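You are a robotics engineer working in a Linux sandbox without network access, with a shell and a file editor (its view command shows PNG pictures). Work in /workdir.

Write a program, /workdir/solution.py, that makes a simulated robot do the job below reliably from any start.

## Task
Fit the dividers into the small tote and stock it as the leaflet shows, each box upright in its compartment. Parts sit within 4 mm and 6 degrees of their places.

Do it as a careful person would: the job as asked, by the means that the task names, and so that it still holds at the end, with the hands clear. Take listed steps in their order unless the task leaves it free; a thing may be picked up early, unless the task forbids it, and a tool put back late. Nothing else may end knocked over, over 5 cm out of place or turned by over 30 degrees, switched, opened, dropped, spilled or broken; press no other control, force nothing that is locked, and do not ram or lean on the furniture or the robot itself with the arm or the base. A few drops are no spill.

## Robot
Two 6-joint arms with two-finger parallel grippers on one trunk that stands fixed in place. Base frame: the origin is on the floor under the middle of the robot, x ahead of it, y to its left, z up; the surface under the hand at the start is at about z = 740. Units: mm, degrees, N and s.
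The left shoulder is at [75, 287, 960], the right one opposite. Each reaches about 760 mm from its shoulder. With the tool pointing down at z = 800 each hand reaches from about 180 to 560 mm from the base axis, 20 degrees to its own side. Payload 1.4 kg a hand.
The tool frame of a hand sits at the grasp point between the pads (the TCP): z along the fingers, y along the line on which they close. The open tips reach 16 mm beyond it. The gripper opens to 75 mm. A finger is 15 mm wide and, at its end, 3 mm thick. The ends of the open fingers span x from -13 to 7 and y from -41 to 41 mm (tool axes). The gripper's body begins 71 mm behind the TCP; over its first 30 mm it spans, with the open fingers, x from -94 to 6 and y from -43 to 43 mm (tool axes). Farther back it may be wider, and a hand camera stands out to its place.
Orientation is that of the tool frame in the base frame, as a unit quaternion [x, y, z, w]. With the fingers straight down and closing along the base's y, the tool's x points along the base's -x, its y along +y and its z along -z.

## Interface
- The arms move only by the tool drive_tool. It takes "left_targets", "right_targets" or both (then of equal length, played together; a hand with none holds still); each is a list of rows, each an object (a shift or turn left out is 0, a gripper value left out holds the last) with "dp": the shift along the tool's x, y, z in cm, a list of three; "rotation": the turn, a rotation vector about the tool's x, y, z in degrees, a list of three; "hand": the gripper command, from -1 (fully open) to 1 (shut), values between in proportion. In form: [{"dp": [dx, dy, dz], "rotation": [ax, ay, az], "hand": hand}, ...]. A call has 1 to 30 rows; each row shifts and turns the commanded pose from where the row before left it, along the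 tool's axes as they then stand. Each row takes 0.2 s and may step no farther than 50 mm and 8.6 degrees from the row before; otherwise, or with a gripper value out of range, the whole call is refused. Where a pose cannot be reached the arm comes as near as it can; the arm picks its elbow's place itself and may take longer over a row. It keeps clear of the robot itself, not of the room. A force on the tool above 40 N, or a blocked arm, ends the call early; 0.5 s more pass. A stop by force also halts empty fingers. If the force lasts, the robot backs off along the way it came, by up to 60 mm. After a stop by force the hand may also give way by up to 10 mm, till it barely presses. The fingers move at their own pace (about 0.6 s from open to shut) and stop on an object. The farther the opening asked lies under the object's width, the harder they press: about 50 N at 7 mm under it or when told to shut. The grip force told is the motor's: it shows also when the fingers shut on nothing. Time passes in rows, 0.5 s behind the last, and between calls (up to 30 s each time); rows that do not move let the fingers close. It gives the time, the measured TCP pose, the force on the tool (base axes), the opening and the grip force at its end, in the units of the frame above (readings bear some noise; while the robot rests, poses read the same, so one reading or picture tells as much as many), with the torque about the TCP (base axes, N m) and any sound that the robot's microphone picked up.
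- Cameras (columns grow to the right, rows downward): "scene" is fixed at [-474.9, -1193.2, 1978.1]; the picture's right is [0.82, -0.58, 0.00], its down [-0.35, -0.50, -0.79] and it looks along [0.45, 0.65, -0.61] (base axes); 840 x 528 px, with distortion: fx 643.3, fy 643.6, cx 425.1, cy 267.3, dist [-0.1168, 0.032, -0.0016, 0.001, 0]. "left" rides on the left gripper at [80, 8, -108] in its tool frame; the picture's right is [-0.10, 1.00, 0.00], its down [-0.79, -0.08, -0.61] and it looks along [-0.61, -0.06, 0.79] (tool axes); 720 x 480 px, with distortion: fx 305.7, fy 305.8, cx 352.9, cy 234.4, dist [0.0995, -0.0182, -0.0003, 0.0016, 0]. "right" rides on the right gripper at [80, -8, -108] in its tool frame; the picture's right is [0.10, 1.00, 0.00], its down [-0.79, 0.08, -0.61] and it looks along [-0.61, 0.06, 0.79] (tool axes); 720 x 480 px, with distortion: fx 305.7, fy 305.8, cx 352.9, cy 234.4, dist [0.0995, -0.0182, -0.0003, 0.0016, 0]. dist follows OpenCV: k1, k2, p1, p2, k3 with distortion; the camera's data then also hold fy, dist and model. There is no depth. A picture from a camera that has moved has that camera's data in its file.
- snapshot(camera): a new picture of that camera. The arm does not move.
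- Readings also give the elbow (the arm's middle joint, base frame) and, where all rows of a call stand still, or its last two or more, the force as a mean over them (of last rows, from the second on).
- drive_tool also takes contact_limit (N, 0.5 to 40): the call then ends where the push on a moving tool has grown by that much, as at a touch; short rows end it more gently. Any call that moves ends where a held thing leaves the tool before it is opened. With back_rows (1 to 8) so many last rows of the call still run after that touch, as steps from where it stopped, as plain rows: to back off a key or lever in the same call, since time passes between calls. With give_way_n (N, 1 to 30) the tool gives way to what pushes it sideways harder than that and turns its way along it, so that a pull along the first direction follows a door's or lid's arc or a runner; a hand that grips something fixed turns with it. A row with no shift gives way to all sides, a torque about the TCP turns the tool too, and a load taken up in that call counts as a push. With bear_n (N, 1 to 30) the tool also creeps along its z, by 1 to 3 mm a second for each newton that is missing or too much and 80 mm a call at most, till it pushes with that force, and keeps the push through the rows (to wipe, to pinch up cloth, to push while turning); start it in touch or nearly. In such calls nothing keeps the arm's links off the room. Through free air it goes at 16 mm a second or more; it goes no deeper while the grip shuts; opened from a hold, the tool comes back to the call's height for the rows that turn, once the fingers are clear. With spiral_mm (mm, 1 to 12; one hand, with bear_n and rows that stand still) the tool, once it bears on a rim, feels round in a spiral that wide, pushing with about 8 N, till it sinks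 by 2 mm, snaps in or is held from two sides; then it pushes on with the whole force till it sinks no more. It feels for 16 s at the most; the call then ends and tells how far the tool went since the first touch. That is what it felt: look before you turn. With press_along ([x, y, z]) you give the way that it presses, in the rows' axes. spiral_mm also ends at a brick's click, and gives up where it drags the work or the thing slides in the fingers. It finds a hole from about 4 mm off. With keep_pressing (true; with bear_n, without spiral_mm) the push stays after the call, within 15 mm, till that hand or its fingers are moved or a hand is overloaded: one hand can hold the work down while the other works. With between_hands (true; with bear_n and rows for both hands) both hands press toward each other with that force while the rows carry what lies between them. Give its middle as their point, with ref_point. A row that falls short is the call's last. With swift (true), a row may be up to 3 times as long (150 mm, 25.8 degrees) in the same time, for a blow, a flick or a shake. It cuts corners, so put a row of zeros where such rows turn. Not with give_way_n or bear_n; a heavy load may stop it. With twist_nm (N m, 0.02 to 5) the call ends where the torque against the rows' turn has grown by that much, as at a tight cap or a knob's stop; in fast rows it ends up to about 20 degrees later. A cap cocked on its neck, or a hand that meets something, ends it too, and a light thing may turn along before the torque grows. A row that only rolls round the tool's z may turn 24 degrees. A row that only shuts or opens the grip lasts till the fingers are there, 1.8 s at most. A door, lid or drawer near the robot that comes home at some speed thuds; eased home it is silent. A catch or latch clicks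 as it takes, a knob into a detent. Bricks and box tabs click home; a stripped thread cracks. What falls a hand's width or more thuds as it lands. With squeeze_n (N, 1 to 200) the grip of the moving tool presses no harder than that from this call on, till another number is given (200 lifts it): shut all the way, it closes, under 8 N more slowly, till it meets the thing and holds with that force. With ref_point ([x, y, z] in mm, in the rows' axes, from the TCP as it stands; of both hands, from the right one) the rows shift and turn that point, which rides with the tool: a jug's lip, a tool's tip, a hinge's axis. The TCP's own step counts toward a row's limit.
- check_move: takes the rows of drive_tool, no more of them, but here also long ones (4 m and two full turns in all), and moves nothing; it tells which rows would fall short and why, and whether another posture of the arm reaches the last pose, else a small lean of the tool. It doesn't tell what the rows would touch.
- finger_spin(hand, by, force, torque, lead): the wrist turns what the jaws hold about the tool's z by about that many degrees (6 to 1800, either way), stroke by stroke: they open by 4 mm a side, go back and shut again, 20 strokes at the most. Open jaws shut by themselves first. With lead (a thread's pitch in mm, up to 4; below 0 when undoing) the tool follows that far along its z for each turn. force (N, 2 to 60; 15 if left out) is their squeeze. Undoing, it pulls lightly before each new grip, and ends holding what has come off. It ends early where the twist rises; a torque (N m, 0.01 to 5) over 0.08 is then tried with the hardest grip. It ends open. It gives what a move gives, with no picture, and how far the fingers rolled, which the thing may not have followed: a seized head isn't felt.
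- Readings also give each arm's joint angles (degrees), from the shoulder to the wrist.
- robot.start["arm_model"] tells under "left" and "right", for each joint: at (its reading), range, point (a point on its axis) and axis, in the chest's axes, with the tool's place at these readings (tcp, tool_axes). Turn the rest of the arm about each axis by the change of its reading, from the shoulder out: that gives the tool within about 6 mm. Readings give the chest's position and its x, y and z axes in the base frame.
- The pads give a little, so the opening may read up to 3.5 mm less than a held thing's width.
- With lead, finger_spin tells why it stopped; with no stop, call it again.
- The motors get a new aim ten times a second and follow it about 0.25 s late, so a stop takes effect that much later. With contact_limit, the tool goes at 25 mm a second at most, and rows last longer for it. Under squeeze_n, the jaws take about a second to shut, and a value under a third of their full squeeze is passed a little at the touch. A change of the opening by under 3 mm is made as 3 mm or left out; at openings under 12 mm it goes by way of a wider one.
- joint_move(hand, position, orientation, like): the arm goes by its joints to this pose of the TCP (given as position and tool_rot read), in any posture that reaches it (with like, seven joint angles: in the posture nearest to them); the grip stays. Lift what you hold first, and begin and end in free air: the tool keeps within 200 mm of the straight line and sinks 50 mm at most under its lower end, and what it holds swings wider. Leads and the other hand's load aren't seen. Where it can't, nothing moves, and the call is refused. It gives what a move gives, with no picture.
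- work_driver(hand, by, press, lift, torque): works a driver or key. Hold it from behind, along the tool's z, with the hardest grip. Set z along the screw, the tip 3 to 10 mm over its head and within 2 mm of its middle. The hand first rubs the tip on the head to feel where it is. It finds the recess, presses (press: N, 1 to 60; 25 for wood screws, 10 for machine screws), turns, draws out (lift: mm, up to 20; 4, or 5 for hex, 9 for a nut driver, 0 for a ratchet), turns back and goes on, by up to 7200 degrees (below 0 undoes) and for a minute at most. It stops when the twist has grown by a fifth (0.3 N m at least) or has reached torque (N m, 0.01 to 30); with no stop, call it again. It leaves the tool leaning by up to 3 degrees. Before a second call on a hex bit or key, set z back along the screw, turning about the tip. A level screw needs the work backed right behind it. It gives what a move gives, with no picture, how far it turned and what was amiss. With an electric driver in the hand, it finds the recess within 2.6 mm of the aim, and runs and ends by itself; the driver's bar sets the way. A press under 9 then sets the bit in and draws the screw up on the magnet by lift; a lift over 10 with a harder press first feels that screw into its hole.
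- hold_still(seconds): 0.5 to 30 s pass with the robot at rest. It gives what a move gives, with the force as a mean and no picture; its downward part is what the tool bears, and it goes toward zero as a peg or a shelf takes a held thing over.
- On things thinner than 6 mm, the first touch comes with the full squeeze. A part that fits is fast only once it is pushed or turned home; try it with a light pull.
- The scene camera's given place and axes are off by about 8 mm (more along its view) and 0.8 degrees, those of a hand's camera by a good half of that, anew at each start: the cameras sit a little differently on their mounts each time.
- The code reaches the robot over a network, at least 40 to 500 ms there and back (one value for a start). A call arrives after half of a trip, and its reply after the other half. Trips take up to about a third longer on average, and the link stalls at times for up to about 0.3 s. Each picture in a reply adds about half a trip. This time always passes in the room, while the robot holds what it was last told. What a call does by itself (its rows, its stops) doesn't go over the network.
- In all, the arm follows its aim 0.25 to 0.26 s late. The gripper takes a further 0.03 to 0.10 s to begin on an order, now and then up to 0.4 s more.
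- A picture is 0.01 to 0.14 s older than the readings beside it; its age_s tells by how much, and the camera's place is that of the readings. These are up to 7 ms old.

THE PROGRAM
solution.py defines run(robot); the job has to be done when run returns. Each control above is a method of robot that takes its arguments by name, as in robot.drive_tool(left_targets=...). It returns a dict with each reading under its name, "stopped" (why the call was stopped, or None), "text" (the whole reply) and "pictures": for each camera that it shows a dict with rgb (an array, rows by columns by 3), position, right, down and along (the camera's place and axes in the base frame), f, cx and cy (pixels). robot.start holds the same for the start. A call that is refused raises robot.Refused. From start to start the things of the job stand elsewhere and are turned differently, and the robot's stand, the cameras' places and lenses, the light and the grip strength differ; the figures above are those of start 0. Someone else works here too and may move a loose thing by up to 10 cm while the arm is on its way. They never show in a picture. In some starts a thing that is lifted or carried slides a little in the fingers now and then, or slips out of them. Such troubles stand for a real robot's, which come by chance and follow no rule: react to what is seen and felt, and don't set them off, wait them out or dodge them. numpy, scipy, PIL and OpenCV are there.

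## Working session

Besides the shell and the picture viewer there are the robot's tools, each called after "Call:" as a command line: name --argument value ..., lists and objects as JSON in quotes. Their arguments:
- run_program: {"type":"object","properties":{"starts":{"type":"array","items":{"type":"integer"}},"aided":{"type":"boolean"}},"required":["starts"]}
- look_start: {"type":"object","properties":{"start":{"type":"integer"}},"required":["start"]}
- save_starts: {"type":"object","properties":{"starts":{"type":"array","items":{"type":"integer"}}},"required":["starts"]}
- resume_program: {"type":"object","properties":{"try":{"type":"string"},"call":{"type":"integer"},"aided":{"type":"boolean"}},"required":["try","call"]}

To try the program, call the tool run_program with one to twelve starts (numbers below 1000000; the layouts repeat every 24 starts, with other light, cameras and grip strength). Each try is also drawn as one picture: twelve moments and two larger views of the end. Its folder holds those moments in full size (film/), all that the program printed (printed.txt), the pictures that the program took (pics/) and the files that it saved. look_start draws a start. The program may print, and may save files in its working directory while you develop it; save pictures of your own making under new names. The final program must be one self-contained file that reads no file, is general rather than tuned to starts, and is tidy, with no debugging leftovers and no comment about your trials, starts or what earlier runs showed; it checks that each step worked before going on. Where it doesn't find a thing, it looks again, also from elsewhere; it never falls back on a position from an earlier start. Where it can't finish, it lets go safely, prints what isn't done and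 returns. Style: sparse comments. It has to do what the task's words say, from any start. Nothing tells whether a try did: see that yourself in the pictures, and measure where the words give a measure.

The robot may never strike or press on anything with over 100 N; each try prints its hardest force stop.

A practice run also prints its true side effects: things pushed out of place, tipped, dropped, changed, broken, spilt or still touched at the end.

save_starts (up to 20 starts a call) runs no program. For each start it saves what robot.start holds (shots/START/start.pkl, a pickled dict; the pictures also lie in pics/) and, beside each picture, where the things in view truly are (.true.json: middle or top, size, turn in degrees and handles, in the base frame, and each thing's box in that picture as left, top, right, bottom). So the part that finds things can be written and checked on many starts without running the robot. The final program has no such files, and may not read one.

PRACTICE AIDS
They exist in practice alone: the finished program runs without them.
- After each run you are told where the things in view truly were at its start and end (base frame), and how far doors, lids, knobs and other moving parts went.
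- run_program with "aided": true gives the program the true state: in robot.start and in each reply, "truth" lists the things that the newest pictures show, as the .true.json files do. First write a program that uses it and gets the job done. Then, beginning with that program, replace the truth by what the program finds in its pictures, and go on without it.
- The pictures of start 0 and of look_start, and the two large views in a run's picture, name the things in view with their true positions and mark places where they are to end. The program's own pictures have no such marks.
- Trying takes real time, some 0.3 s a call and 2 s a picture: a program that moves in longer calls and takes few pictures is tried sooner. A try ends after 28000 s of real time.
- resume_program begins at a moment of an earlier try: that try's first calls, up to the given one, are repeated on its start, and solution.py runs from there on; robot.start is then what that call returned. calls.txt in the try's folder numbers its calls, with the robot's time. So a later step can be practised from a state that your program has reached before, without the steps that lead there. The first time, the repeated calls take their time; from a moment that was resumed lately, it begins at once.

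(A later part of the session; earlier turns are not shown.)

View /workdir/tmp/m0.png

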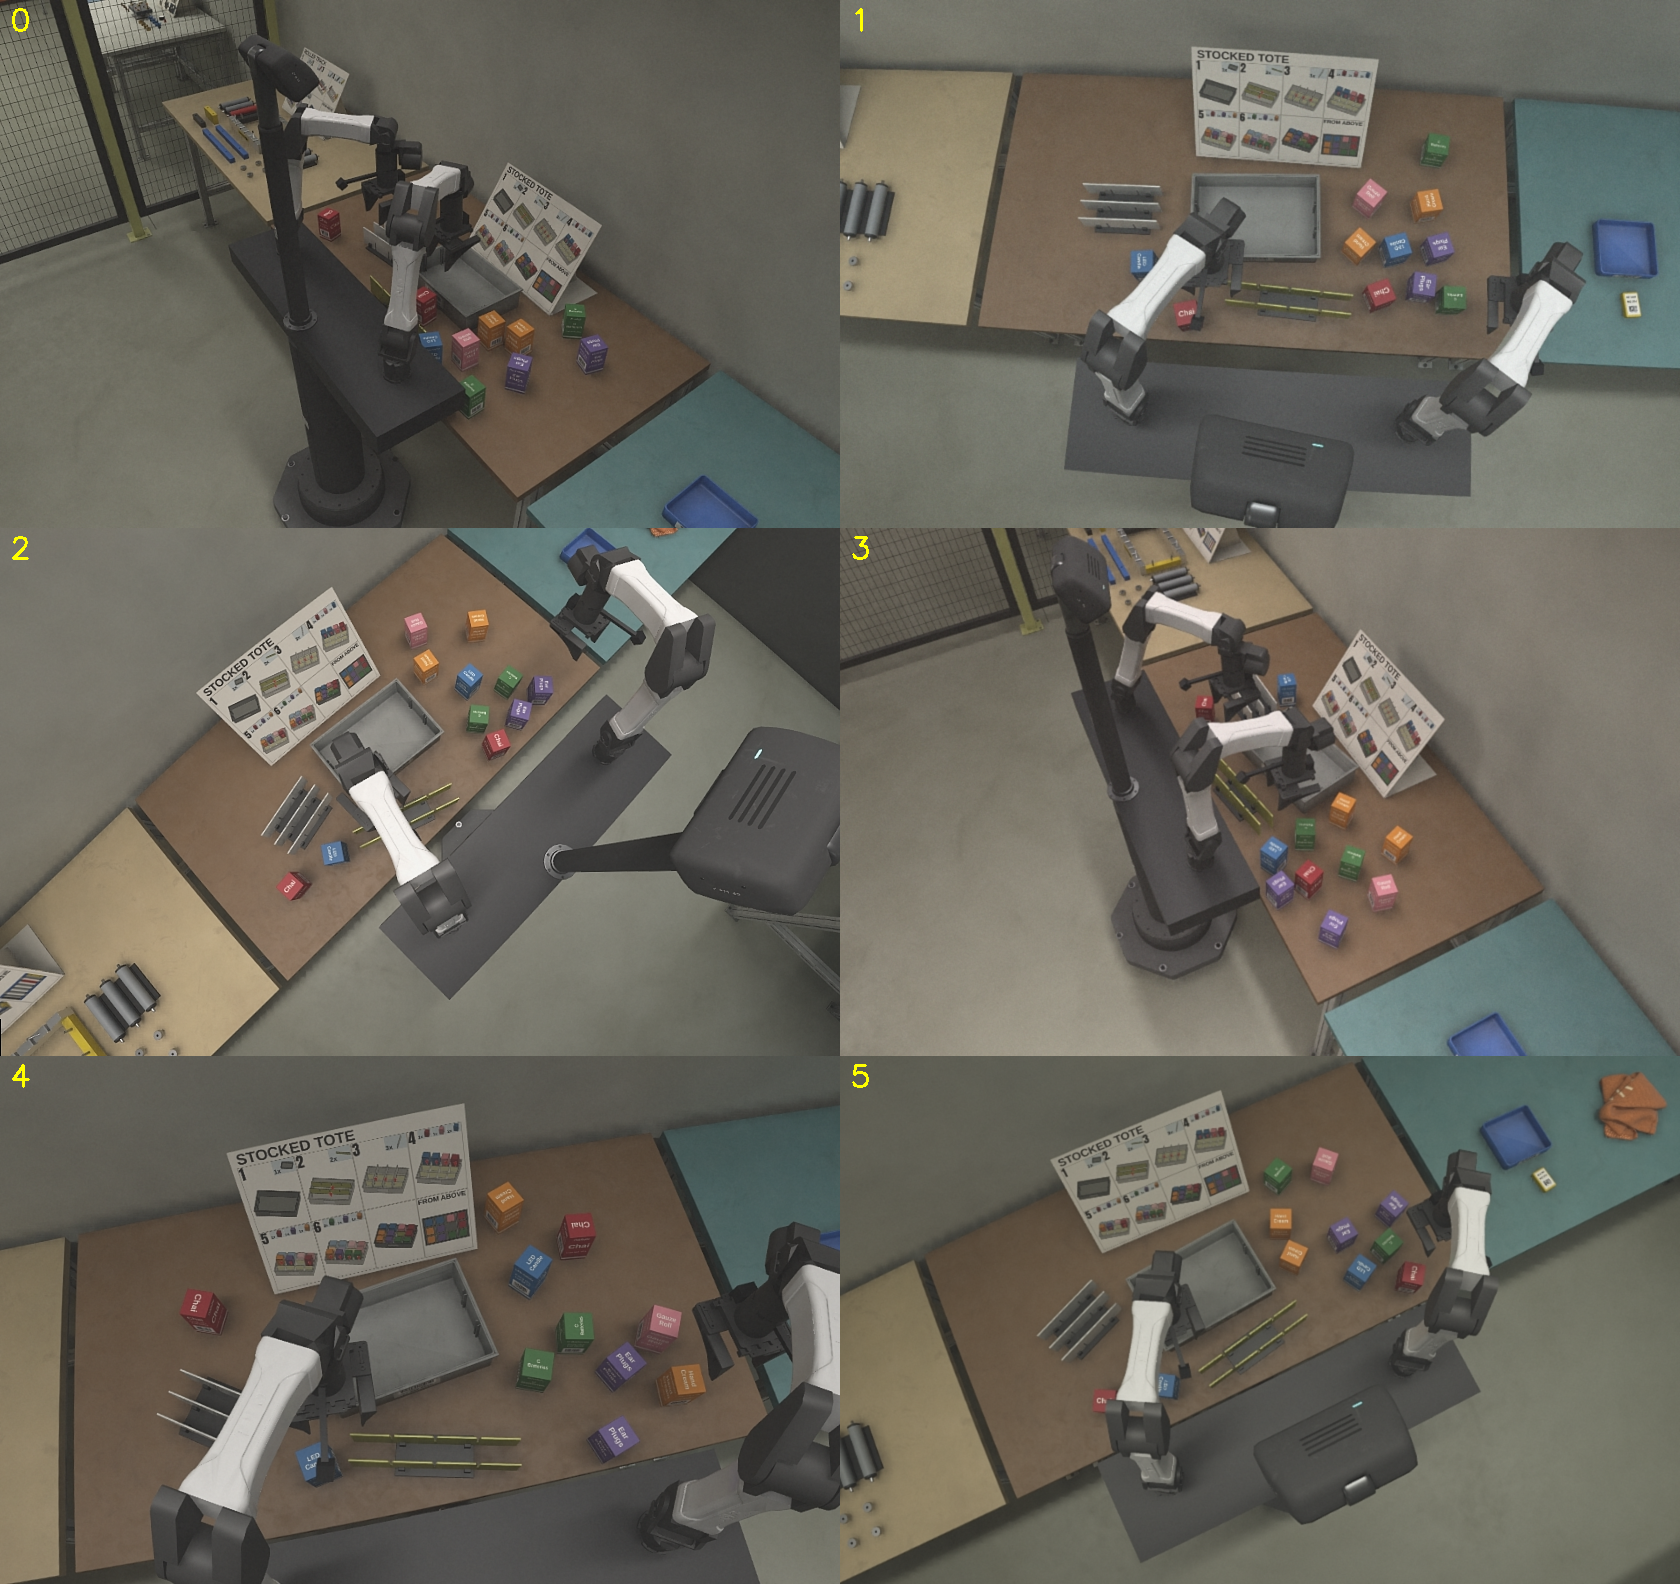

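View /workdir/tmp/m1.png

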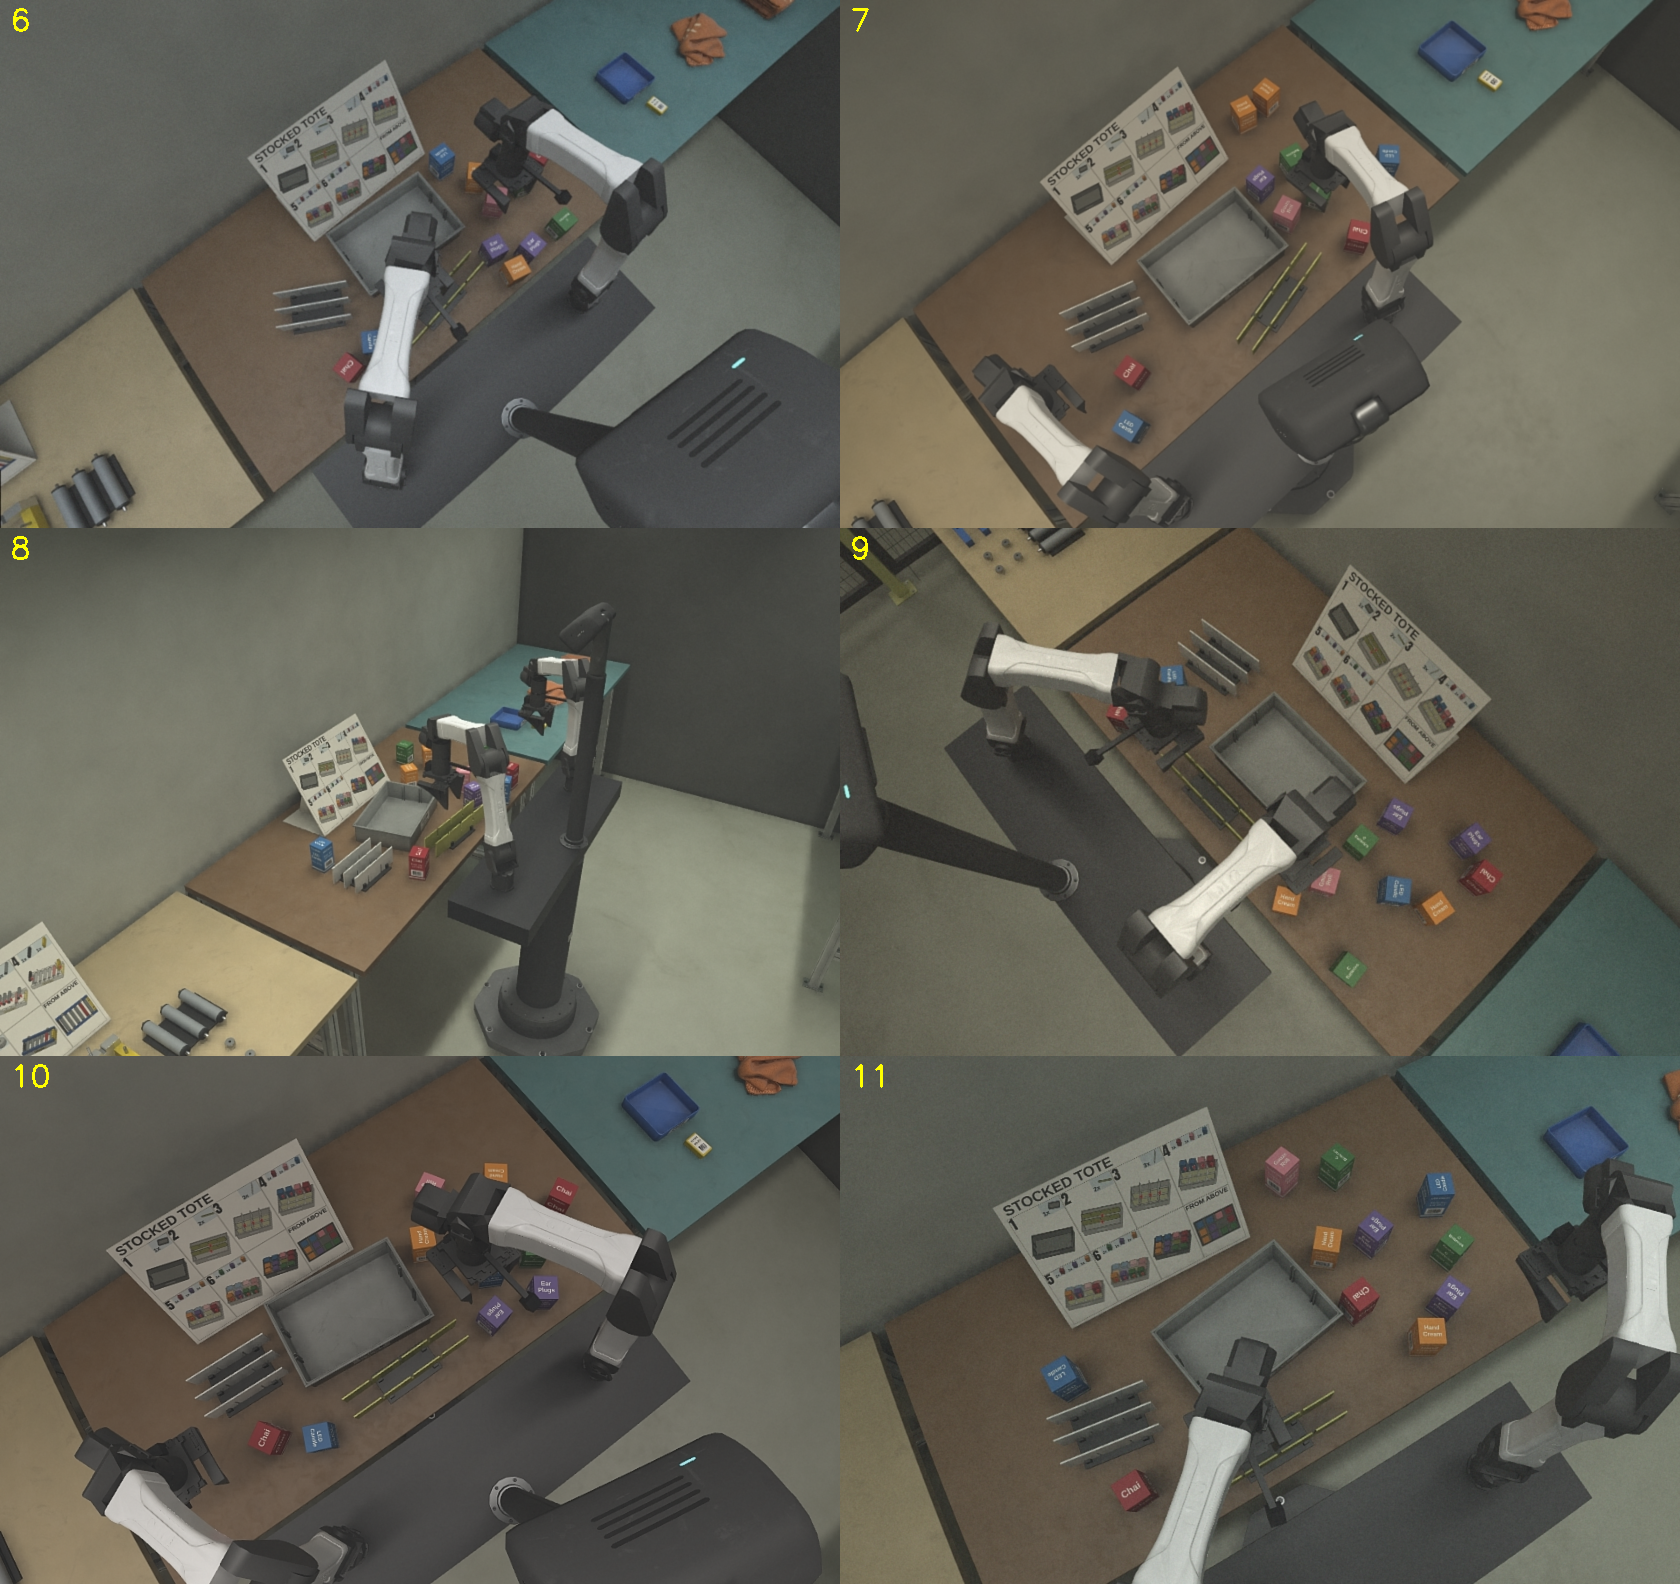

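```bash
cd /workdir; cat > tmp/tab.py <<'E'
import json,glob
for s in range(24):
    th={}
    for f in glob.glob(f'shots/{s}/pics/*.true.json'):
        for t in json.load(open(f))['things']:
            th[(t['name'],tuple(t['centre']))]=t
    out=[]
    for (n,c),t in sorted(th.items()):
        nn={'small tote':'TOTE','long divider':'L','short divider':'S','candle bulb box':'blu','gauze box':'pnk','loose tea box':'red','hand cream box':'org','ear plug box':'pur','small battery box':'grn'}.get(n,n)
        out.append(f"{nn}({c[0]:.0f},{c[1]:.0f},{t['yaw']:.0f})")
    print(s,len(th),' '.join(out), set(t['foot_top_z'][0] for t in th.values()))
E
python3 tmp/tab.py
python3 - <<'E'
import cv2
im=cv2.imread('/workdir/shots/4/pics/000_scene.png')
cv2.imwrite('/workdir/tmp/a.png',cv2.resize(im[40:250,215:500],None,fx=5,fy=5,interpolation=cv2.INTER_CUBIC))
E
```

```text
0 16 blu(204,-234,155) blu(629,240,171) pur(348,-418,125) pur(549,-481,164) pnk(285,-278,-3) org(389,-258,-94) org(430,-327,92) L(186,-32,-91) L(230,-33,-91) red(272,449,-160) red(294,-73,-171) S(358,251,-82) S(401,257,-82) S(445,263,-82) grn(602,-359,-41) TOTE(454,-41,90) {746.0, 740.0}
1 16 blu(396,318,-174) blu(471,-272,108) pur(385,-336,174) pur(481,-374,109) pnk(596,-208,-127) org(475,-185,49) org(589,-348,13) L(316,-25,-93) L(360,-28,-93) red(283,203,-74) red(358,-236,114) S(503,396,-89) S(547,397,-89) S(591,397,-89) grn(739,-371,-97) TOTE(533,65,-87) {746.0, 740.0}
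2 16 blu(378,392,147) blu(471,-211,-179) pur(302,-242,121) pur(308,-344,135) pnk(696,-220,68) org(581,-363,54) org(590,-158,-11) L(298,194,-108) L(340,180,-108) red(285,-128,155) red(394,529,-85) S(488,389,-77) S(531,399,-77) S(573,409,-77) grn(391,-296,7) TOTE(528,96,-95) {746.0, 740.0}
3 16 blu(250,-335,117) blu(564,211,-107) pur(221,-429,-168) pur(292,-584,127) pnk(453,-553,-13) org(489,-282,-55) org(566,-445,20) L(230,-91,-79) L(273,-83,-79) red(290,237,61) red(301,-436,-158) S(410,251,-89) S(454,252,-89) S(498,253,-89) grn(429,-439,133) TOTE(467,-51,-77) {746.0, 740.0}
4 16 blu(283,212,-78) blu(565,-236,-49) pur(223,-296,-162) pur(348,-350,-155) pnk(402,-441,-119) org(291,-447,174) org(719,-222,112) L(245,18,-103) L(288,8,-103) red(610,392,159) red(625,-347,84) S(371,404,-122) S(408,381,-122) S(445,357,-122) grn(429,-286,-12) TOTE(488,36,-81) {746.0, 740.0}
5 16 blu(264,224,147) blu(311,-328,28) pur(419,-336,94) pur(426,-484,20) pnk(605,-380,44) org(419,-197,39) org(513,-208,-117) L(245,-16,-80) L(288,-8,-80) red(244,-437,143) red(291,365,-119) S(467,337,-68) S(507,353,-68) S(548,370,-68) grn(635,-260,-65) TOTE(455,41,94) {746.0, 740.0}
6 16 blu(307,151,148) blu(591,-308,89) pur(241,-323,-83) pur(300,-243,-100) pnk(402,-340,40) org(221,-247,-104) org(491,-351,-135) L(267,-52,-81) L(311,-45,-81) red(297,235,103) red(422,-527,-76) S(447,238,-119) S(485,217,-119) S(524,195,-119) grn(237,-442,90) TOTE(504,-72,-92) {746.0, 740.0}
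7 16 blu(260,277,-162) blu(339,-633,45) pur(473,-535,-95) pur(514,-349,96) pnk(405,-340,-69) org(697,-537,7) org(698,-456,-103) L(238,-187,-77) L(281,-177,-77) red(242,-429,35) red(355,197,-76) S(468,174,-107) S(510,161,-107) S(552,148,-107) grn(392,-443,117) TOTE(447,-132,-92) {746.0, 740.0}
8 16 blu(316,-274,-165) blu(652,377,176) pur(397,-189,-108) pur(570,-274,140) pnk(480,-265,-157) org(671,-185,143) org(686,-364,-140) L(340,16,-96) L(384,11,-96) red(340,-384,-92) red(362,255,-74) S(474,342,-93) S(518,340,-93) S(562,338,-93) grn(792,-348,179) TOTE(575,45,-78) {746.0, 740.0}
9 16 blu(437,221,-126) blu(473,-489,-141) pur(597,-373,108) pur(683,-529,-95) pnk(376,-369,31) org(285,-347,-55) org(510,-575,-10) L(300,-51,-89) L(344,-50,-89) red(292,238,-149) red(638,-601,95) S(527,206,-82) S(571,212,-82) S(614,218,-82) grn(496,-362,-84) TOTE(496,-121,-89) {746.0, 740.0}
10 16 blu(271,242,158) blu(361,-264,62) pur(252,-326,-126) pur(272,-206,101) pnk(590,-262,31) org(499,-178,-26) org(530,-403,53) L(266,15,-90) L(310,15,-90) red(331,331,-58) red(406,-501,-153) S(442,325,-92) S(486,323,-92) S(530,321,-92) grn(342,-372,-126) TOTE(462,46,-95) {746.0, 740.0}
11 16 blu(569,-582,-27) blu(596,266,92) pur(362,-463,21) pur(559,-413,16) pnk(782,-327,-71) org(318,-378,-121) org(581,-311,-40) L(272,-15,-89) L(316,-14,-89) red(344,242,-86) red(448,-302,97) S(440,244,-98) S(484,238,-98) S(527,232,-98) grn(737,-438,16) TOTE(515,-88,-81) {746.0, 740.0}
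12 16 blu(348,110,-130) blu(391,-461,127) pur(299,-473,-156) pur(691,-391,-179) pnk(596,-469,-102) org(425,-323,-102) org(575,-327,87) L(283,-121,-89) L(327,-120,-89) red(336,-563,27) red(449,148,-164) S(552,197,-101) S(595,188,-101) S(638,179,-101) grn(553,-559,100) TOTE(535,-99,-82) {746.0, 740.0}
13 16 blu(404,177,-92) blu(650,-350,160) pur(360,-582,16) pur(528,-574,90) pnk(648,-258,55) org(395,-354,49) org(520,-412,-76) L(336,-67,-101) L(379,-76,-101) red(427,268,72) red(459,-258,98) S(566,290,-116) S(606,270,-116) S(645,251,-116) grn(361,-464,120) TOTE(550,-47,-90) {746.0, 740.0}
14 16 blu(308,161,73) blu(523,-569,5) pur(284,-397,-68) pur(354,-645,-31) pnk(712,-460,-23) org(544,-452,94) org(674,-585,-169) L(302,-79,-91) L(346,-80,-91) red(360,284,18) red(515,-358,89) S(467,249,-112) S(508,233,-112) S(549,216,-112) grn(500,-658,139) TOTE(495,-90,-85) {746.0, 740.0}
15 16 blu(294,206,117) blu(669,-474,-154) pur(369,-452,77) pur(445,-299,31) pnk(244,-257,152) org(533,-228,-154) org(625,-368,-89) L(220,-61,-85) L(263,-57,-85) red(340,-348,-90) red(691,249,29) S(386,317,-103) S(429,308,-103) S(472,298,-103) grn(293,-538,-144) TOTE(438,-13,-90) {746.0, 740.0}
16 16 blu(267,299,92) blu(336,-460,105) pur(235,-303,1) pur(610,-253,-27) pnk(346,-384,84) org(291,-117,12) org(521,-132,-103) L(265,79,-87) L(309,82,-87) red(319,440,-163) red(321,-295,163) S(448,417,-119) S(486,396,-119) S(525,374,-119) grn(536,-391,72) TOTE(451,91,-90) {746.0, 740.0}
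17 16 blu(469,-192,41) blu(643,375,-122) pur(223,-314,42) pur(334,-486,-120) pnk(474,-433,-180) org(417,-327,-109) org(604,-398,134) L(252,45,-86) L(296,49,-86) red(335,-373,68) red(349,464,123) S(344,295,-83) S(388,300,-83) S(431,305,-83) grn(310,-291,113) TOTE(492,22,87) {746.0, 740.0}
18 16 blu(318,271,-106) blu(722,-444,14) pur(479,-502,-116) pur(654,-289,7) pnk(302,-291,-65) org(379,-461,75) org(547,-302,-137) L(304,-49,-95) L(348,-53,-95) red(287,-375,-69) red(411,364,-115) S(496,290,-76) S(539,300,-76) S(581,311,-76) grn(401,-338,56) TOTE(501,-1,-92) {746.0, 740.0}
19 16 blu(401,440,57) blu(548,-413,-133) pur(340,-142,107) pur(500,-317,101) pnk(766,-335,40) org(291,-263,-1) org(550,-233,39) L(288,99,-101) L(331,91,-101) red(444,-492,18) red(698,345,51) S(492,343,-94) S(536,340,-94) S(580,338,-94) grn(289,-480,-46) TOTE(508,55,-87) {746.0, 740.0}
20 16 blu(560,353,104) blu(634,-295,-116) pur(254,-148,-22) pur(522,-259,-129) pnk(393,-458,9) org(244,-303,-57) org(365,-242,48) L(231,113,-85) L(275,117,-85) red(240,335,24) red(509,-115,47) S(381,385,-87) S(425,387,-87) S(469,389,-87) grn(443,-363,-130) TOTE(464,103,-88) {746.0, 740.0}
21 16 blu(422,-476,4) blu(628,243,-85) pur(249,-313,151) pur(577,-299,121) pnk(375,-226,100) org(281,-401,-103) org(576,-209,127) L(256,148,-83) L(300,154,-83) red(538,-464,72) red(717,302,53) S(430,355,-65) S(470,374,-65) S(510,393,-65) grn(465,-301,-128) TOTE(455,30,-90) {746.0, 740.0}
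22 16 blu(304,270,-142) blu(467,-257,-86) pur(269,-315,5) pur(391,-400,-154) pnk(519,-363,51) org(336,-239,-166) org(631,-255,-41) L(218,-1,-94) L(262,-4,-94) red(335,484,129) red(653,-444,20) S(461,322,-107) S(503,309,-107) S(545,295,-107) grn(263,-414,-147) TOTE(441,-12,-90) {746.0, 740.0}
23 16 blu(201,251,-48) blu(484,-375,-76) pur(514,-293,74) pur(572,-447,-55) pnk(278,-385,-96) org(209,-291,-22) org(403,-479,50) L(184,31,-86) L(228,34,-86) red(255,427,-54) red(386,-208,-1) S(397,299,-56) S(434,323,-56) S(471,348,-56) grn(593,-295,-91) TOTE(399,20,95) {746.0, 740.0}
```

View /workdir/tmp/a.png

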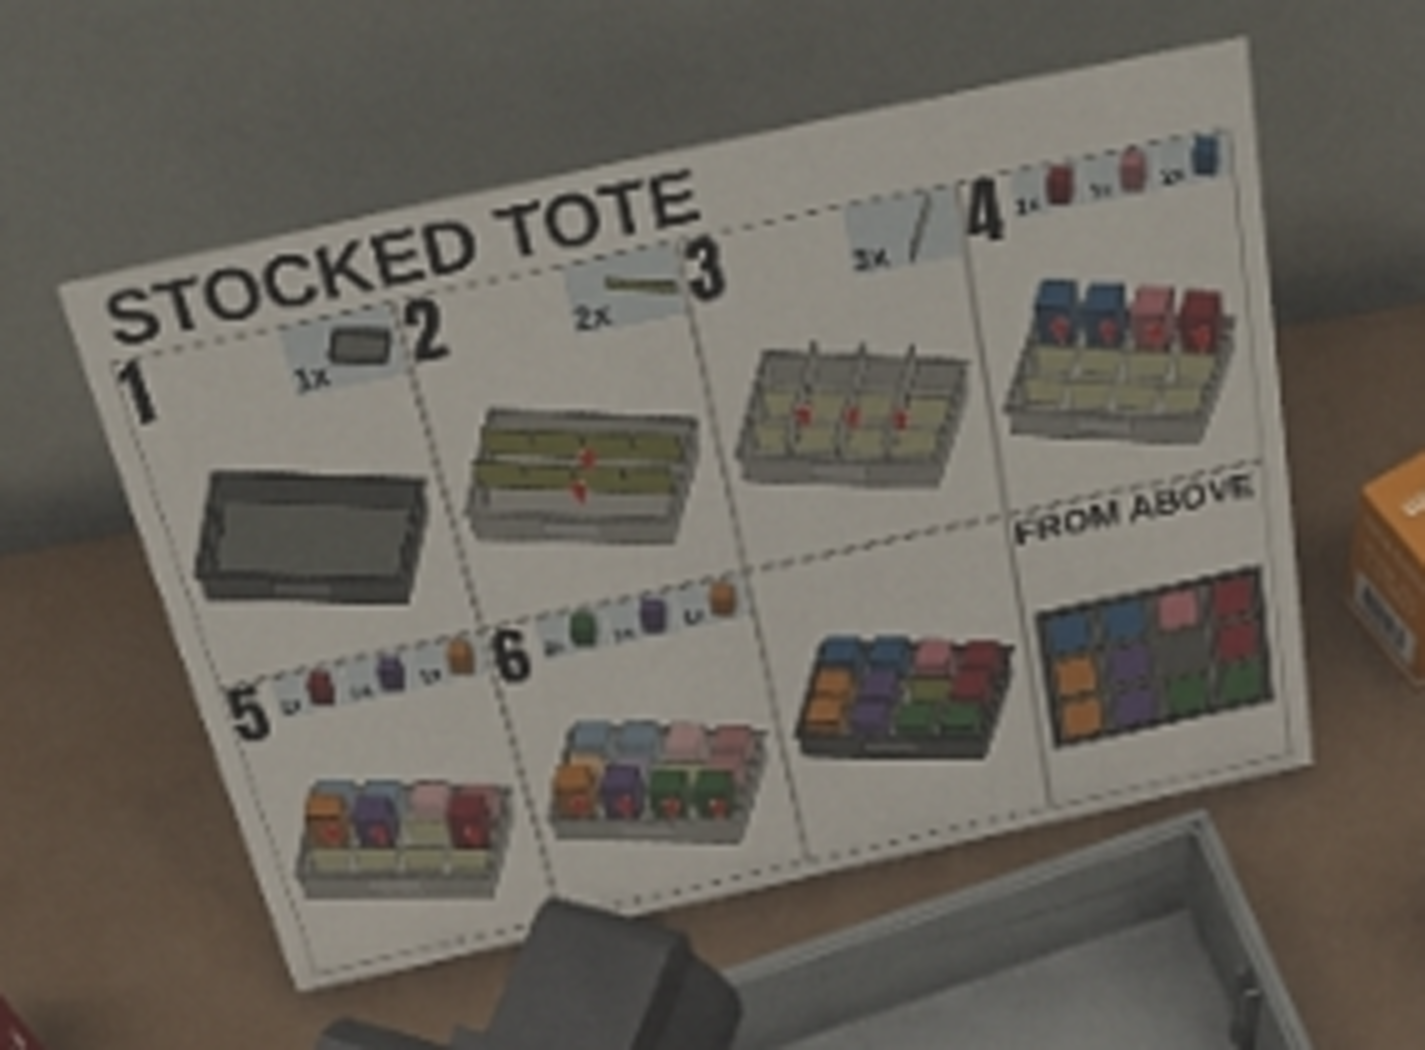

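```bash
cd /workdir; cat > tmp/leaf.py <<'E'
import pickle,numpy as np,cv2,json,glob
ims=[]
for s in range(24):
    d=pickle.load(open(f'shots/{s}/start.pkl','rb'))
    p=d['pictures']['scene']
    T=None
    for f in glob.glob(f'shots/{s}/pics/*.true.json'):
        for t in json.load(open(f))['things']:
            if t['name']=='small tote': T=t
    c=np.array(T['centre'])
    u,v=np.meshgrid(np.linspace(300,-300,400),np.linspace(380,-60,290))
    P=np.stack([c[0]+140+v*0.6,c[1]+u,750+v*0.8],-1).reshape(-1,3)
    R=np.array([p['right'],p['down'],p['along']])
    q=(P-p['position'])@R.T
    uv,_=cv2.projectPoints(q,np.zeros(3),np.zeros(3),np.array([[p['f'],0,p['cx']],[0,p['fy'],p['cy']],[0,0,1]]),p['dist'])
    uv=uv.reshape(290,400,2).astype(np.float32)
    im=cv2.remap(p['rgb'],uv[...,0],uv[...,1],cv2.INTER_CUBIC)
    cv2.putText(im,str(s),(5,20),0,.7,(255,255,0),2)
    ims.append(im)
m=np.vstack([np.hstack(ims[i:i+4]) for i in range(0,24,4)])
cv2.imwrite('tmp/a.png',m[:,:,::-1])
E
python3 tmp/leaf.py
cat > solution.py <<'E'
import numpy as np, pickle, time
from scipy.spatial.transform import Rotation as Rot
def show(r,tag):
    print('---',tag, list(r.get('pictures',{}).keys()))
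    print(r['text'])
def run(robot):
    print([m for m in dir(robot) if not m.startswith('__')])
    r=robot.drive_tool(right_targets=[{"dp":[0,0,-2]}]*2); show(r,'up 40'); print(r.keys())
    r=robot.drive_tool(right_targets=[{"dp":[0,0,0]}]*2); show(r,'zero')
    r=robot.drive_tool(right_targets=[{"dp":[0,0,0]}]*2); show(r,'zero')
    r=robot.drive_tool(right_targets=[{"dp":[0,0,2]}]*2); show(r,'down 40')
    r=robot.drive_tool(right_targets=[{"dp":[0,0,0]}]*2); show(r,'zero')
    r=robot.hold_still(seconds=1); show(r,'hold')
    r=robot.snapshot(camera='right'); show(r,'snap'); print(r.keys())
    r=robot.check_move(right_targets=[{"dp":[-50,0,0]}]); print(r)
    r=robot.check_move(right_targets=[{"dp":[-10,0,0]}]); print(r)
    r=robot.joint_move(hand='right',position=[400,-100,950],orientation=[0,1,0,0]); show(r,'jm')
    r=robot.snapshot(camera='right'); show(r,'snap')
E
```

```text
(no output)
```

View /workdir/tmp/a.png

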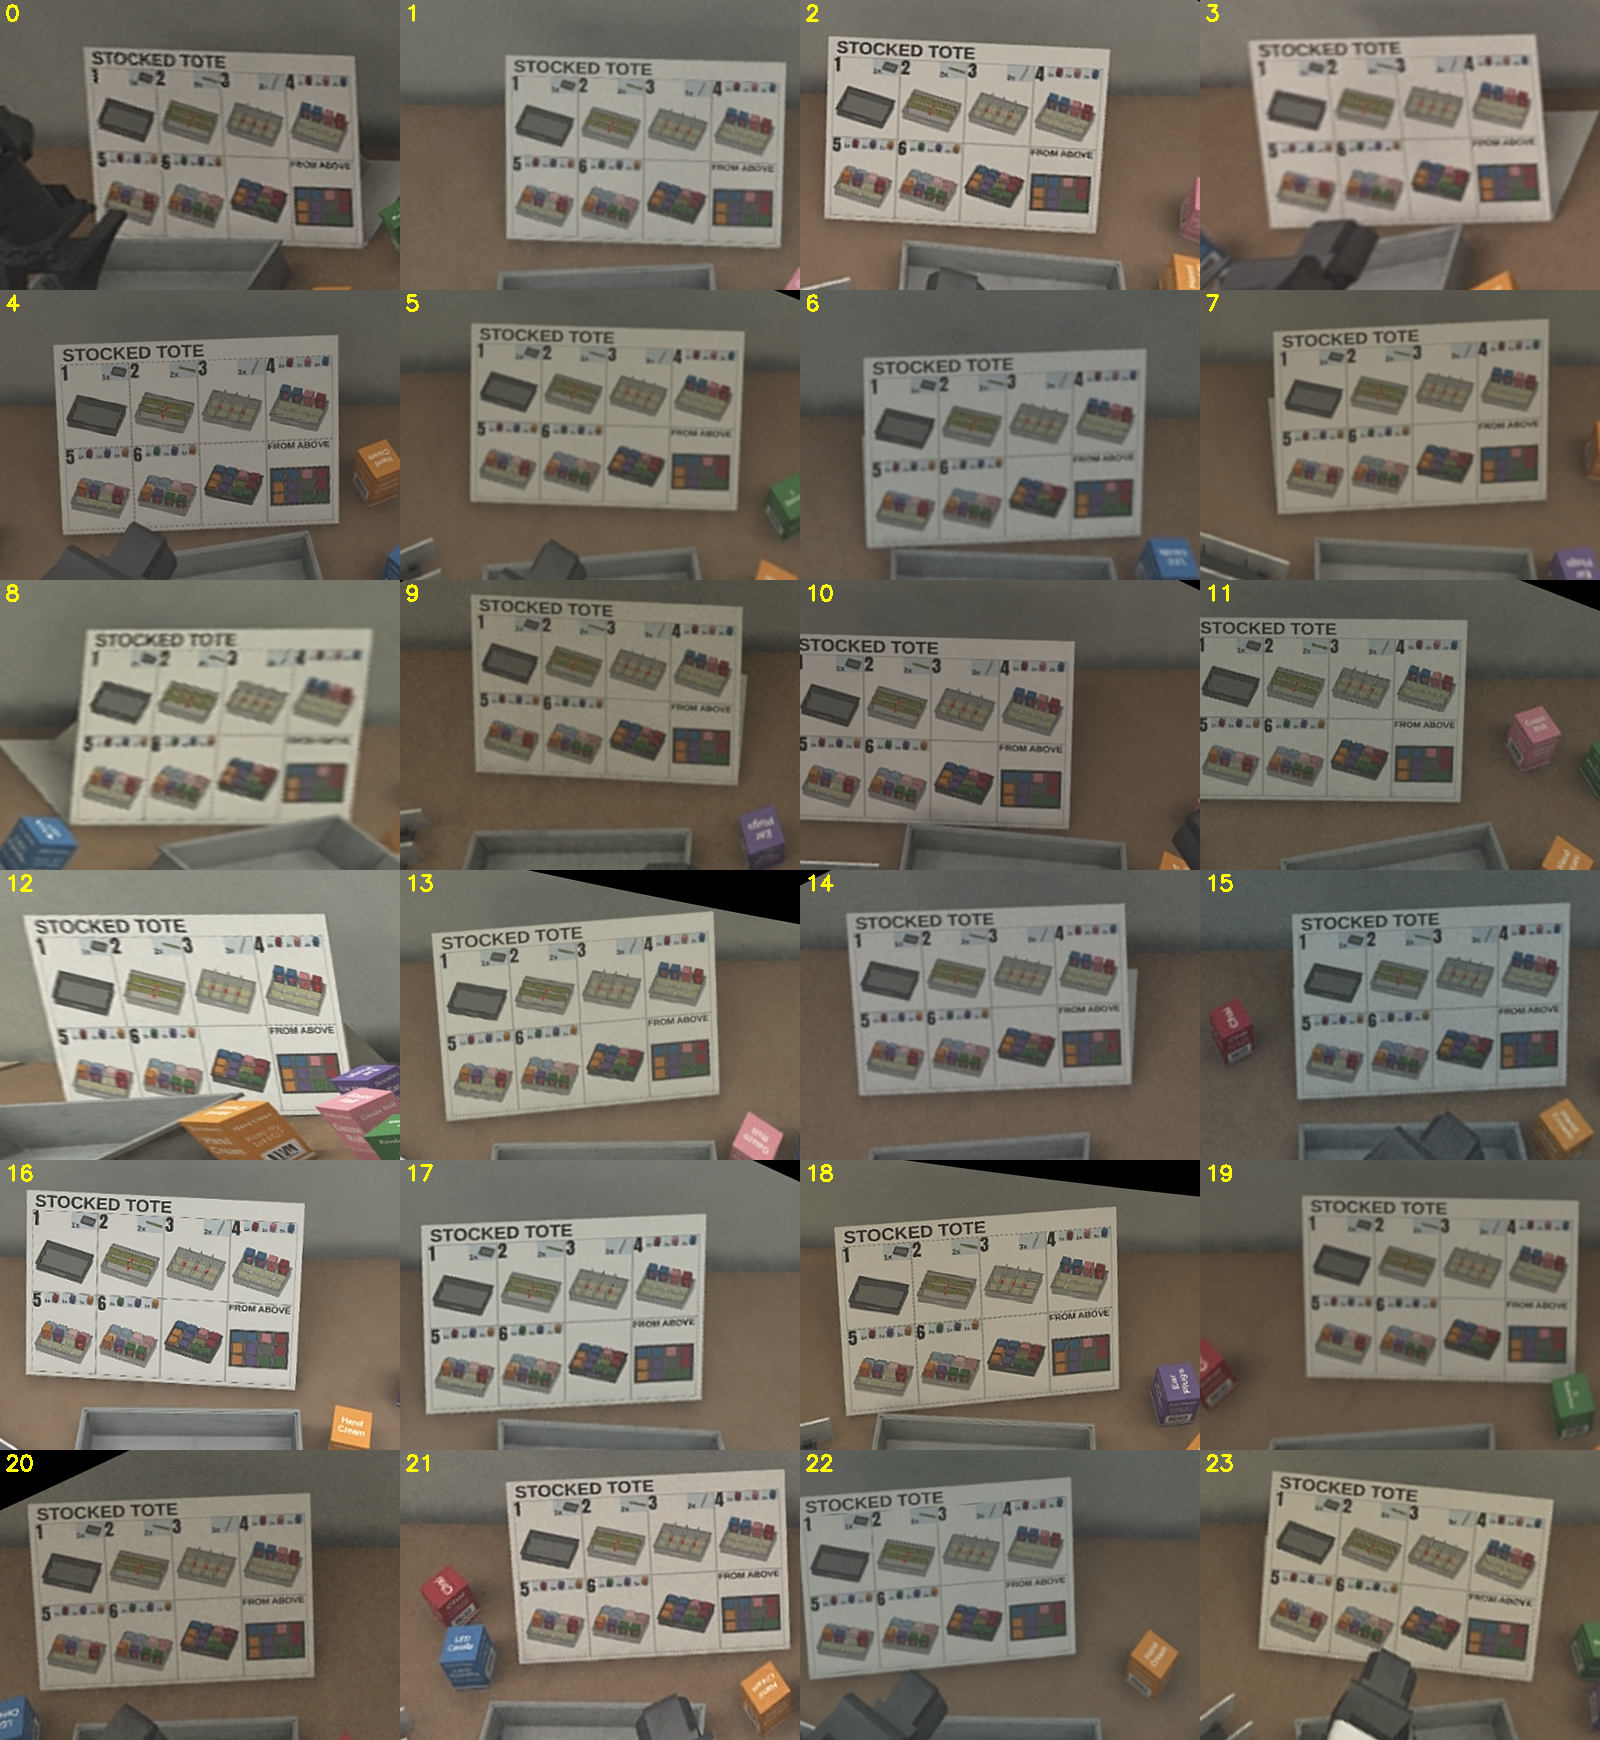

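Call:
run_program --starts '[7]' --aided true

```text
start 7: the program ran to its end; ended at 8 s after 11 calls; force stops 0; side effects: none; picture: runs/004_start7/film.png
truly, at the start (base frame, mm): small tote middle [447.0, -132.0, 775.0], turned -92.0 degrees; long divider middle [238.0, -187.0, 776.0], turned -77.0 degrees; long divider middle [281.0, -177.0, 776.0], turned -77.0 degrees; short divider middle [468.0, 174.0, 776.0], turned -107.0 degrees; short divider middle [510.0, 161.0, 776.0], turned -107.0 degrees; short divider middle [552.0, 148.0, 776.0], turned -107.0 degrees; candle bulb box middle [339.0, -633.0, 788.0], turned 45.0 degrees; candle bulb box middle [260.0, 277.0, 788.0], turned -162.0 degrees; gauze box middle [405.0, -340.0, 787.0], turned -69.0 degrees; loose tea box middle [242.0, -429.0, 786.0], turned 35.0 degrees; hand cream box middle [697.0, -537.0, 784.0], turned 7.0 degrees; ear plug box middle [473.0, -535.0, 783.0], turned -95.0 degrees; loose tea box middle [355.0, 197.0, 786.0], turned -76.0 degrees; hand cream box middle [698.0, -456.0, 784.0], turned -103.0 degrees; ear plug box middle [514.0, -349.0, 783.0], turned 96.0 degrees; small battery box middle [392.0, -443.0, 782.0], turned 117.0 degrees
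truly, at the end (base frame, mm): small tote middle [447.0, -132.0, 775.0], turned -92.0 degrees; long divider middle [238.0, -187.0, 776.0], turned -77.0 degrees; long divider middle [281.0, -177.0, 776.0], turned -77.0 degrees; short divider middle [468.0, 174.0, 776.0], turned -107.0 degrees; short divider middle [510.0, 161.0, 776.0], turned -107.0 degrees; short divider middle [552.0, 148.0, 776.0], turned -107.0 degrees; candle bulb box middle [339.0, -633.0, 788.0], turned 45.0 degrees; candle bulb box middle [260.0, 277.0, 788.0], turned -162.0 degrees; gauze box middle [405.0, -340.0, 787.0], turned -69.0 degrees; loose tea box middle [242.0, -429.0, 786.0], turned 35.0 degrees; hand cream box middle [697.0, -537.0, 784.0], turned 7.0 degrees; ear plug box middle [473.0, -535.0, 783.0], turned -95.0 degrees; loose tea box middle [355.0, 197.0, 786.0], turned -76.0 degrees; hand cream box middle [698.0, -456.0, 784.0], turned -103.0 degrees; ear plug box middle [514.0, -349.0, 783.0], turned 96.0 degrees; small battery box middle [392.0, -443.0, 782.0], turned 117.0 degrees
 [746.0, 806.0]}, {'name': 'short divider', 'centre': [510.0, 161.0, 776.0], 'size': [192.0, 3.0, 60.0], 'yaw': -107.0, 'tilt': 0, 'foot_top_z': [746.0, 806.0]}, {'name': 'short divider', 'centre': [552.0, 148.0, 776.0], 'size': [192.0, 3.0, 60.0], 'yaw': -107.0, 'tilt': 0, 'foot_top_z': [746.0, 806.0]}, {'name': 'candle bulb box', 'centre': [339.0, -633.0, 788.0], 'size': [52.0, 52.0, 96.0], 'yaw': 45.0, 'tilt': 0, 'foot_top_z': [740.0, 836.0]}, {'name': 'candle bulb box', 'centre': [260.0, 277.0, 788.0], 'size': [52.0, 52.0, 96.0], 'yaw': -162.0, 'tilt': 0, 'foot_top_z': [740.0, 836.0]}, {'name': 'gauze box', 'centre': [405.0, -340.0, 787.0], 'size': [52.0, 52.0, 94.0], 'yaw': -69.0, 'tilt':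 0, 'foot_top_z': [740.0, 834.0]}, {'name': 'loose tea box', 'centre': [242.0, -429.0, 786.0], 'size': [52.0, 52.0, 92.0], 'yaw': 35.0, 'tilt': 0, 'foot_top_z': [740.0, 832.0]}, {'name': 'hand cream box', 'centre': [697.0, -537.0, 784.0], 'size': [52.0, 52.0, 88.0], 'yaw': 7.0, 'tilt': 0, 'foot_top_z': [740.0, 828.0]}, {'name': 'ear plug box', 'centre': [473.0, -535.0, 783.0], 'size': [52.0, 52.0, 86.0], 'yaw': -95.0, 'tilt': 0, 'foot_top_z': [740.0, 826.0]}, {'name': 'loose tea box', 'centre': [355.0, 197.0, 786.0], 'size': [52.0, 52.0, 92.0], 'yaw': -76.0, 'tilt': 0, 'foot_top_z': [740.0, 832.0]}, {'name': 'hand cream box', 'centre': [698.0, -456.0, 784.0], 'size': [52.0, 52.0, 88.0], 'yaw': -103.0, 'tilt': 0, 'foot_top_z': [740.0, 828.0]}, {'name': 'ear plug box', 'centre': [514.0, -349.0, 783.0], 'size': [52.0, 52.0, 86.0], 'yaw': 96.0, 'tilt': 0, 'foot_top_z': [740.0, 826.0]}, {'name': 'small battery box', 'centre': [392.0, -443.0, 782.0], 'size': [52.0, 52.0, 84.0], 'yaw': 117.0, 'tilt': 0, 'foot_top_z': [740.0, 824.0]}], 'pictures': {}}
--- jm []
time: 7.9
left_position: [315.0, 351.9, 969.8]
left_tool_rot: [-0.002, 1.0, 0.003, -0.005]
left_contact_force: [1.3, 0.5, -0.1]
left_torque: [-0.01, 0.0, -0.02]
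left_opening: 75.0
left_finger_force: 0.0
left_joint angles: [-9.6, 7.3, 0.0, 99.2, 74.0, 90.5, -9.4]
left_elbow: [113.0, 309.0, 1222.0]
right_position: [399.2, -99.6, 952.2]
right_tool_rot: [-0.005, 1.0, 0.003, 0.003]
right_contact_force: [-5.6, -2.3, -2.9]
right_torque: [0.02, -0.05, 0.03]
right_opening: 75.0
right_finger_force: 0.0
right_joint angles: [27.6, 37.1, 0.0, 61.6, 80.8, 89.8, 27.0]
right_elbow: [219.0, -217.0, 1170.0]
chest position: [-0.1, 0.1, 960.0]
chest axes: [[1.0, 0.0001, 0.0], [-0.0001, 1.0, 0.0], [0.0, 0.0, 1.0]]
--- snap ['right']
taken
```

```bash
cd /workdir/runs/004_start7; ls . pics film; cat calls.txt; grep -v '^left_\|^chest' printed.txt | cut -c1-700
```

```text
.:
calls.txt
film
film.png
pics
printed.txt
solution.py

film:
00_0s.png
01_0s.png
02_0s.png
03_6s.png
04_6s.png
05_6s.png
06_6s.png
07_6s.png
08_6s.png
09_8s.png
10_8s.png
11_8s.png

pics:
000_left.json
000_left.png
000_right.json
000_right.png
000_scene.json
000_scene.png
008_right.json
008_right.png
012_right.json
012_right.png
1 1.0 s drive_tool
2 1.9 s drive_tool
3 2.9 s drive_tool
4 3.9 s drive_tool
5 4.8 s drive_tool
6 6.4 s hold_still
7 6.5 s snapshot
8 6.5 s check_move
9 6.6 s check_move
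10 7.9 s joint_move
11 7.9 s snapshot
['Refused', '_answer', '_n', 'start']
--- up 40 []
time: 1.0
right_position: [312.0, -387.6, 1008.8]
right_tool_rot: [-0.001, 1.0, -0.004, -0.001]
right_contact_force: [-1.7, 1.6, -1.6]
right_torque: [-0.02, -0.02, -0.06]
right_opening: 75.0
right_finger_force: 0.1
right_joint angles: [-16.2, 8.2, 0.0, 89.2, 82.5, 90.4, -16.4]
right_elbow: [115.0, -316.0, 1221.2]
right joints allow a turn about the tool's z of: [140.0, -100.0]
dict_keys(['stopped', 'text', 'time', 'left_position', 'left_tool_rot', 'left_contact_force', 'left_torque', 'left_opening', 'left_finger_force', 'left_joint angles', 'left_elbow', 'right_position', 'right_tool_rot', 'right_contact_force', 'right_torque', 'right_opening', 'right_finger_force', 'right_joint angles', 'right_elbow', "right joints allow a turn about the tool's z of", 'chest position', 'chest axes', 'truth', 'pictures'])
--- zero []
time: 1.9
right_position: [312.1, -387.6, 1008.9]
right_tool_rot: [-0.001, 1.0, -0.004, 0.0]
right_contact_force: [-2.3, 1.1, -1.3]
right_mean force: [-2.11, 0.87, -1.86]
right_torque: [-0.01, -0.05, -0.01]
right_opening: 75.0
right_finger_force: 0.2
right_joint angles: [-16.3, 8.2, 0.0, 89.2, 82.5, 90.4, -16.4]
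right_elbow: [115.0, -316.0, 1221.2]
right joints allow a turn about the tool's z of: [140.0, -100.0]
--- zero []
time: 2.9
right_position: [312.1, -387.7, 1008.9]
right_tool_rot: [-0.001, 1.0, -0.004, 0.0]
right_contact_force: [-2.1, 0.0, -1.3]
right_mean force: [-2.33, 1.08, -1.96]
right_torque: [-0.03, -0.05, -0.04]
right_opening: 75.0
right_finger_force: 0.1
right_joint angles: [-16.3, 8.2, 0.0, 89.2, 82.5, 90.4, -16.4]
right_elbow: [115.0, -316.0, 1221.2]
right joints allow a turn about the tool's z of: [140.0, -100.0]
--- down 40 []
time: 3.9
right_position: [315.7, -388.7, 974.2]
right_tool_rot: [-0.002, 1.0, -0.005, 0.005]
right_contact_force: [0.3, 0.0, 2.7]
right_torque: [0.0, 0.05, -0.01]
right_opening: 75.0
right_finger_force: 0.0
right_joint angles: [-16.3, 8.2, 0.0, 97.1, 74.1, 90.4, -16.4]
right_elbow: [115.0, -316.0, 1221.2]
right joints allow a turn about the tool's z of: [140.0, -100.0]
--- zero []
time: 4.8
right_position: [315.8, -388.7, 974.2]
right_tool_rot: [-0.002, 1.0, -0.005, 0.005]
right_contact_force: [1.1, -0.2, 0.8]
right_mean force: [0.72, 0.19, 1.44]
right_torque: [-0.03, 0.04, 0.01]
right_opening: 75.0
right_finger_force: 0.0
right_joint angles: [-16.2, 8.2, 0.0, 97.1, 74.1, 90.4, -16.4]
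right_elbow: [115.0, -316.0, 1221.2]
right joints allow a turn about the tool's z of: [140.0, -100.0]
--- hold []
time: 6.4
right_position: [315.7, -388.7, 974.1]
right_tool_rot: [-0.002, 1.0, -0.005, 0.004]
right_contact_force: [1.6, -0.3, 1.3]
right_mean force: [0.71, 0.13, 1.32]
right_torque: [-0.01, 0.03, 0.0]
right_opening: 75.0
right_finger_force: 0.0
right_joint angles: [-16.2, 8.2, 0.0, 97.1, 74.1, 90.4, -16.4]
right_elbow: [115.0, -316.0, 1221.2]
--- snap ['right']
taken
dict_keys(['stopped', 'text', 'taken', 'truth', 'pictures'])
{'stopped': None, 'text': 'right hand would fall short: row 1 (row 1: joint 4 at its end (1 is at the shoulder); short by 361.0 mm and 0.0 degrees; no clear posture reaches the last pose from here)', 'right hand would fall short': 'row 1 (row 1: joint 4 at its end (1 is at the shoulder); short by 361.0 mm and 0.0 degrees; no clear posture reaches the last pose from here)', 'truth': [{'name': 'small tote', 'centre': [447.0, -132.0, 775.0], 'size': [310.0, 210.0, 70.0], 'yaw': -92.0, 'tilt': 0, 'foot_top_z': [740.0, 810.0]}, {'name': 'long divider', 'centre': [238.0, -187.0, 776.0], 'size': [292.0, 3.0, 60.0], 'yaw': -77.0, 'tilt': 0, 'foot_top_z': [746.0, 806.0]}, {'name': 'long divider', 'ce
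{'stopped': None, 'text': 'every row is in reach', 'every row is in reach': '', 'truth': [{'name': 'small tote', 'centre': [447.0, -132.0, 775.0], 'size': [310.0, 210.0, 70.0], 'yaw': -92.0, 'tilt': 0, 'foot_top_z': [740.0, 810.0]}, {'name': 'long divider', 'centre': [238.0, -187.0, 776.0], 'size': [292.0, 3.0, 60.0], 'yaw': -77.0, 'tilt': 0, 'foot_top_z': [746.0, 806.0]}, {'name': 'long divider', 'centre': [281.0, -177.0, 776.0], 'size': [292.0, 3.0, 60.0], 'yaw': -77.0, 'tilt': 0, 'foot_top_z': [746.0, 806.0]}, {'name': 'short divider', 'centre': [468.0, 174.0, 776.0], 'size': [192.0, 3.0, 60.0], 'yaw': -107.0, 'tilt': 0, 'foot_top_z': [746.0, 806.0]}, {'name': 'short divider', 'centre': [
--- jm []
time: 7.9
right_position: [399.2, -99.6, 952.2]
right_tool_rot: [-0.005, 1.0, 0.003, 0.003]
right_contact_force: [-5.6, -2.3, -2.9]
right_torque: [0.02, -0.05, 0.03]
right_opening: 75.0
right_finger_force: 0.0
right_joint angles: [27.6, 37.1, 0.0, 61.6, 80.8, 89.8, 27.0]
right_elbow: [219.0, -217.0, 1170.0]
--- snap ['right']
taken
```

View /workdir/runs/004_start7/film.png

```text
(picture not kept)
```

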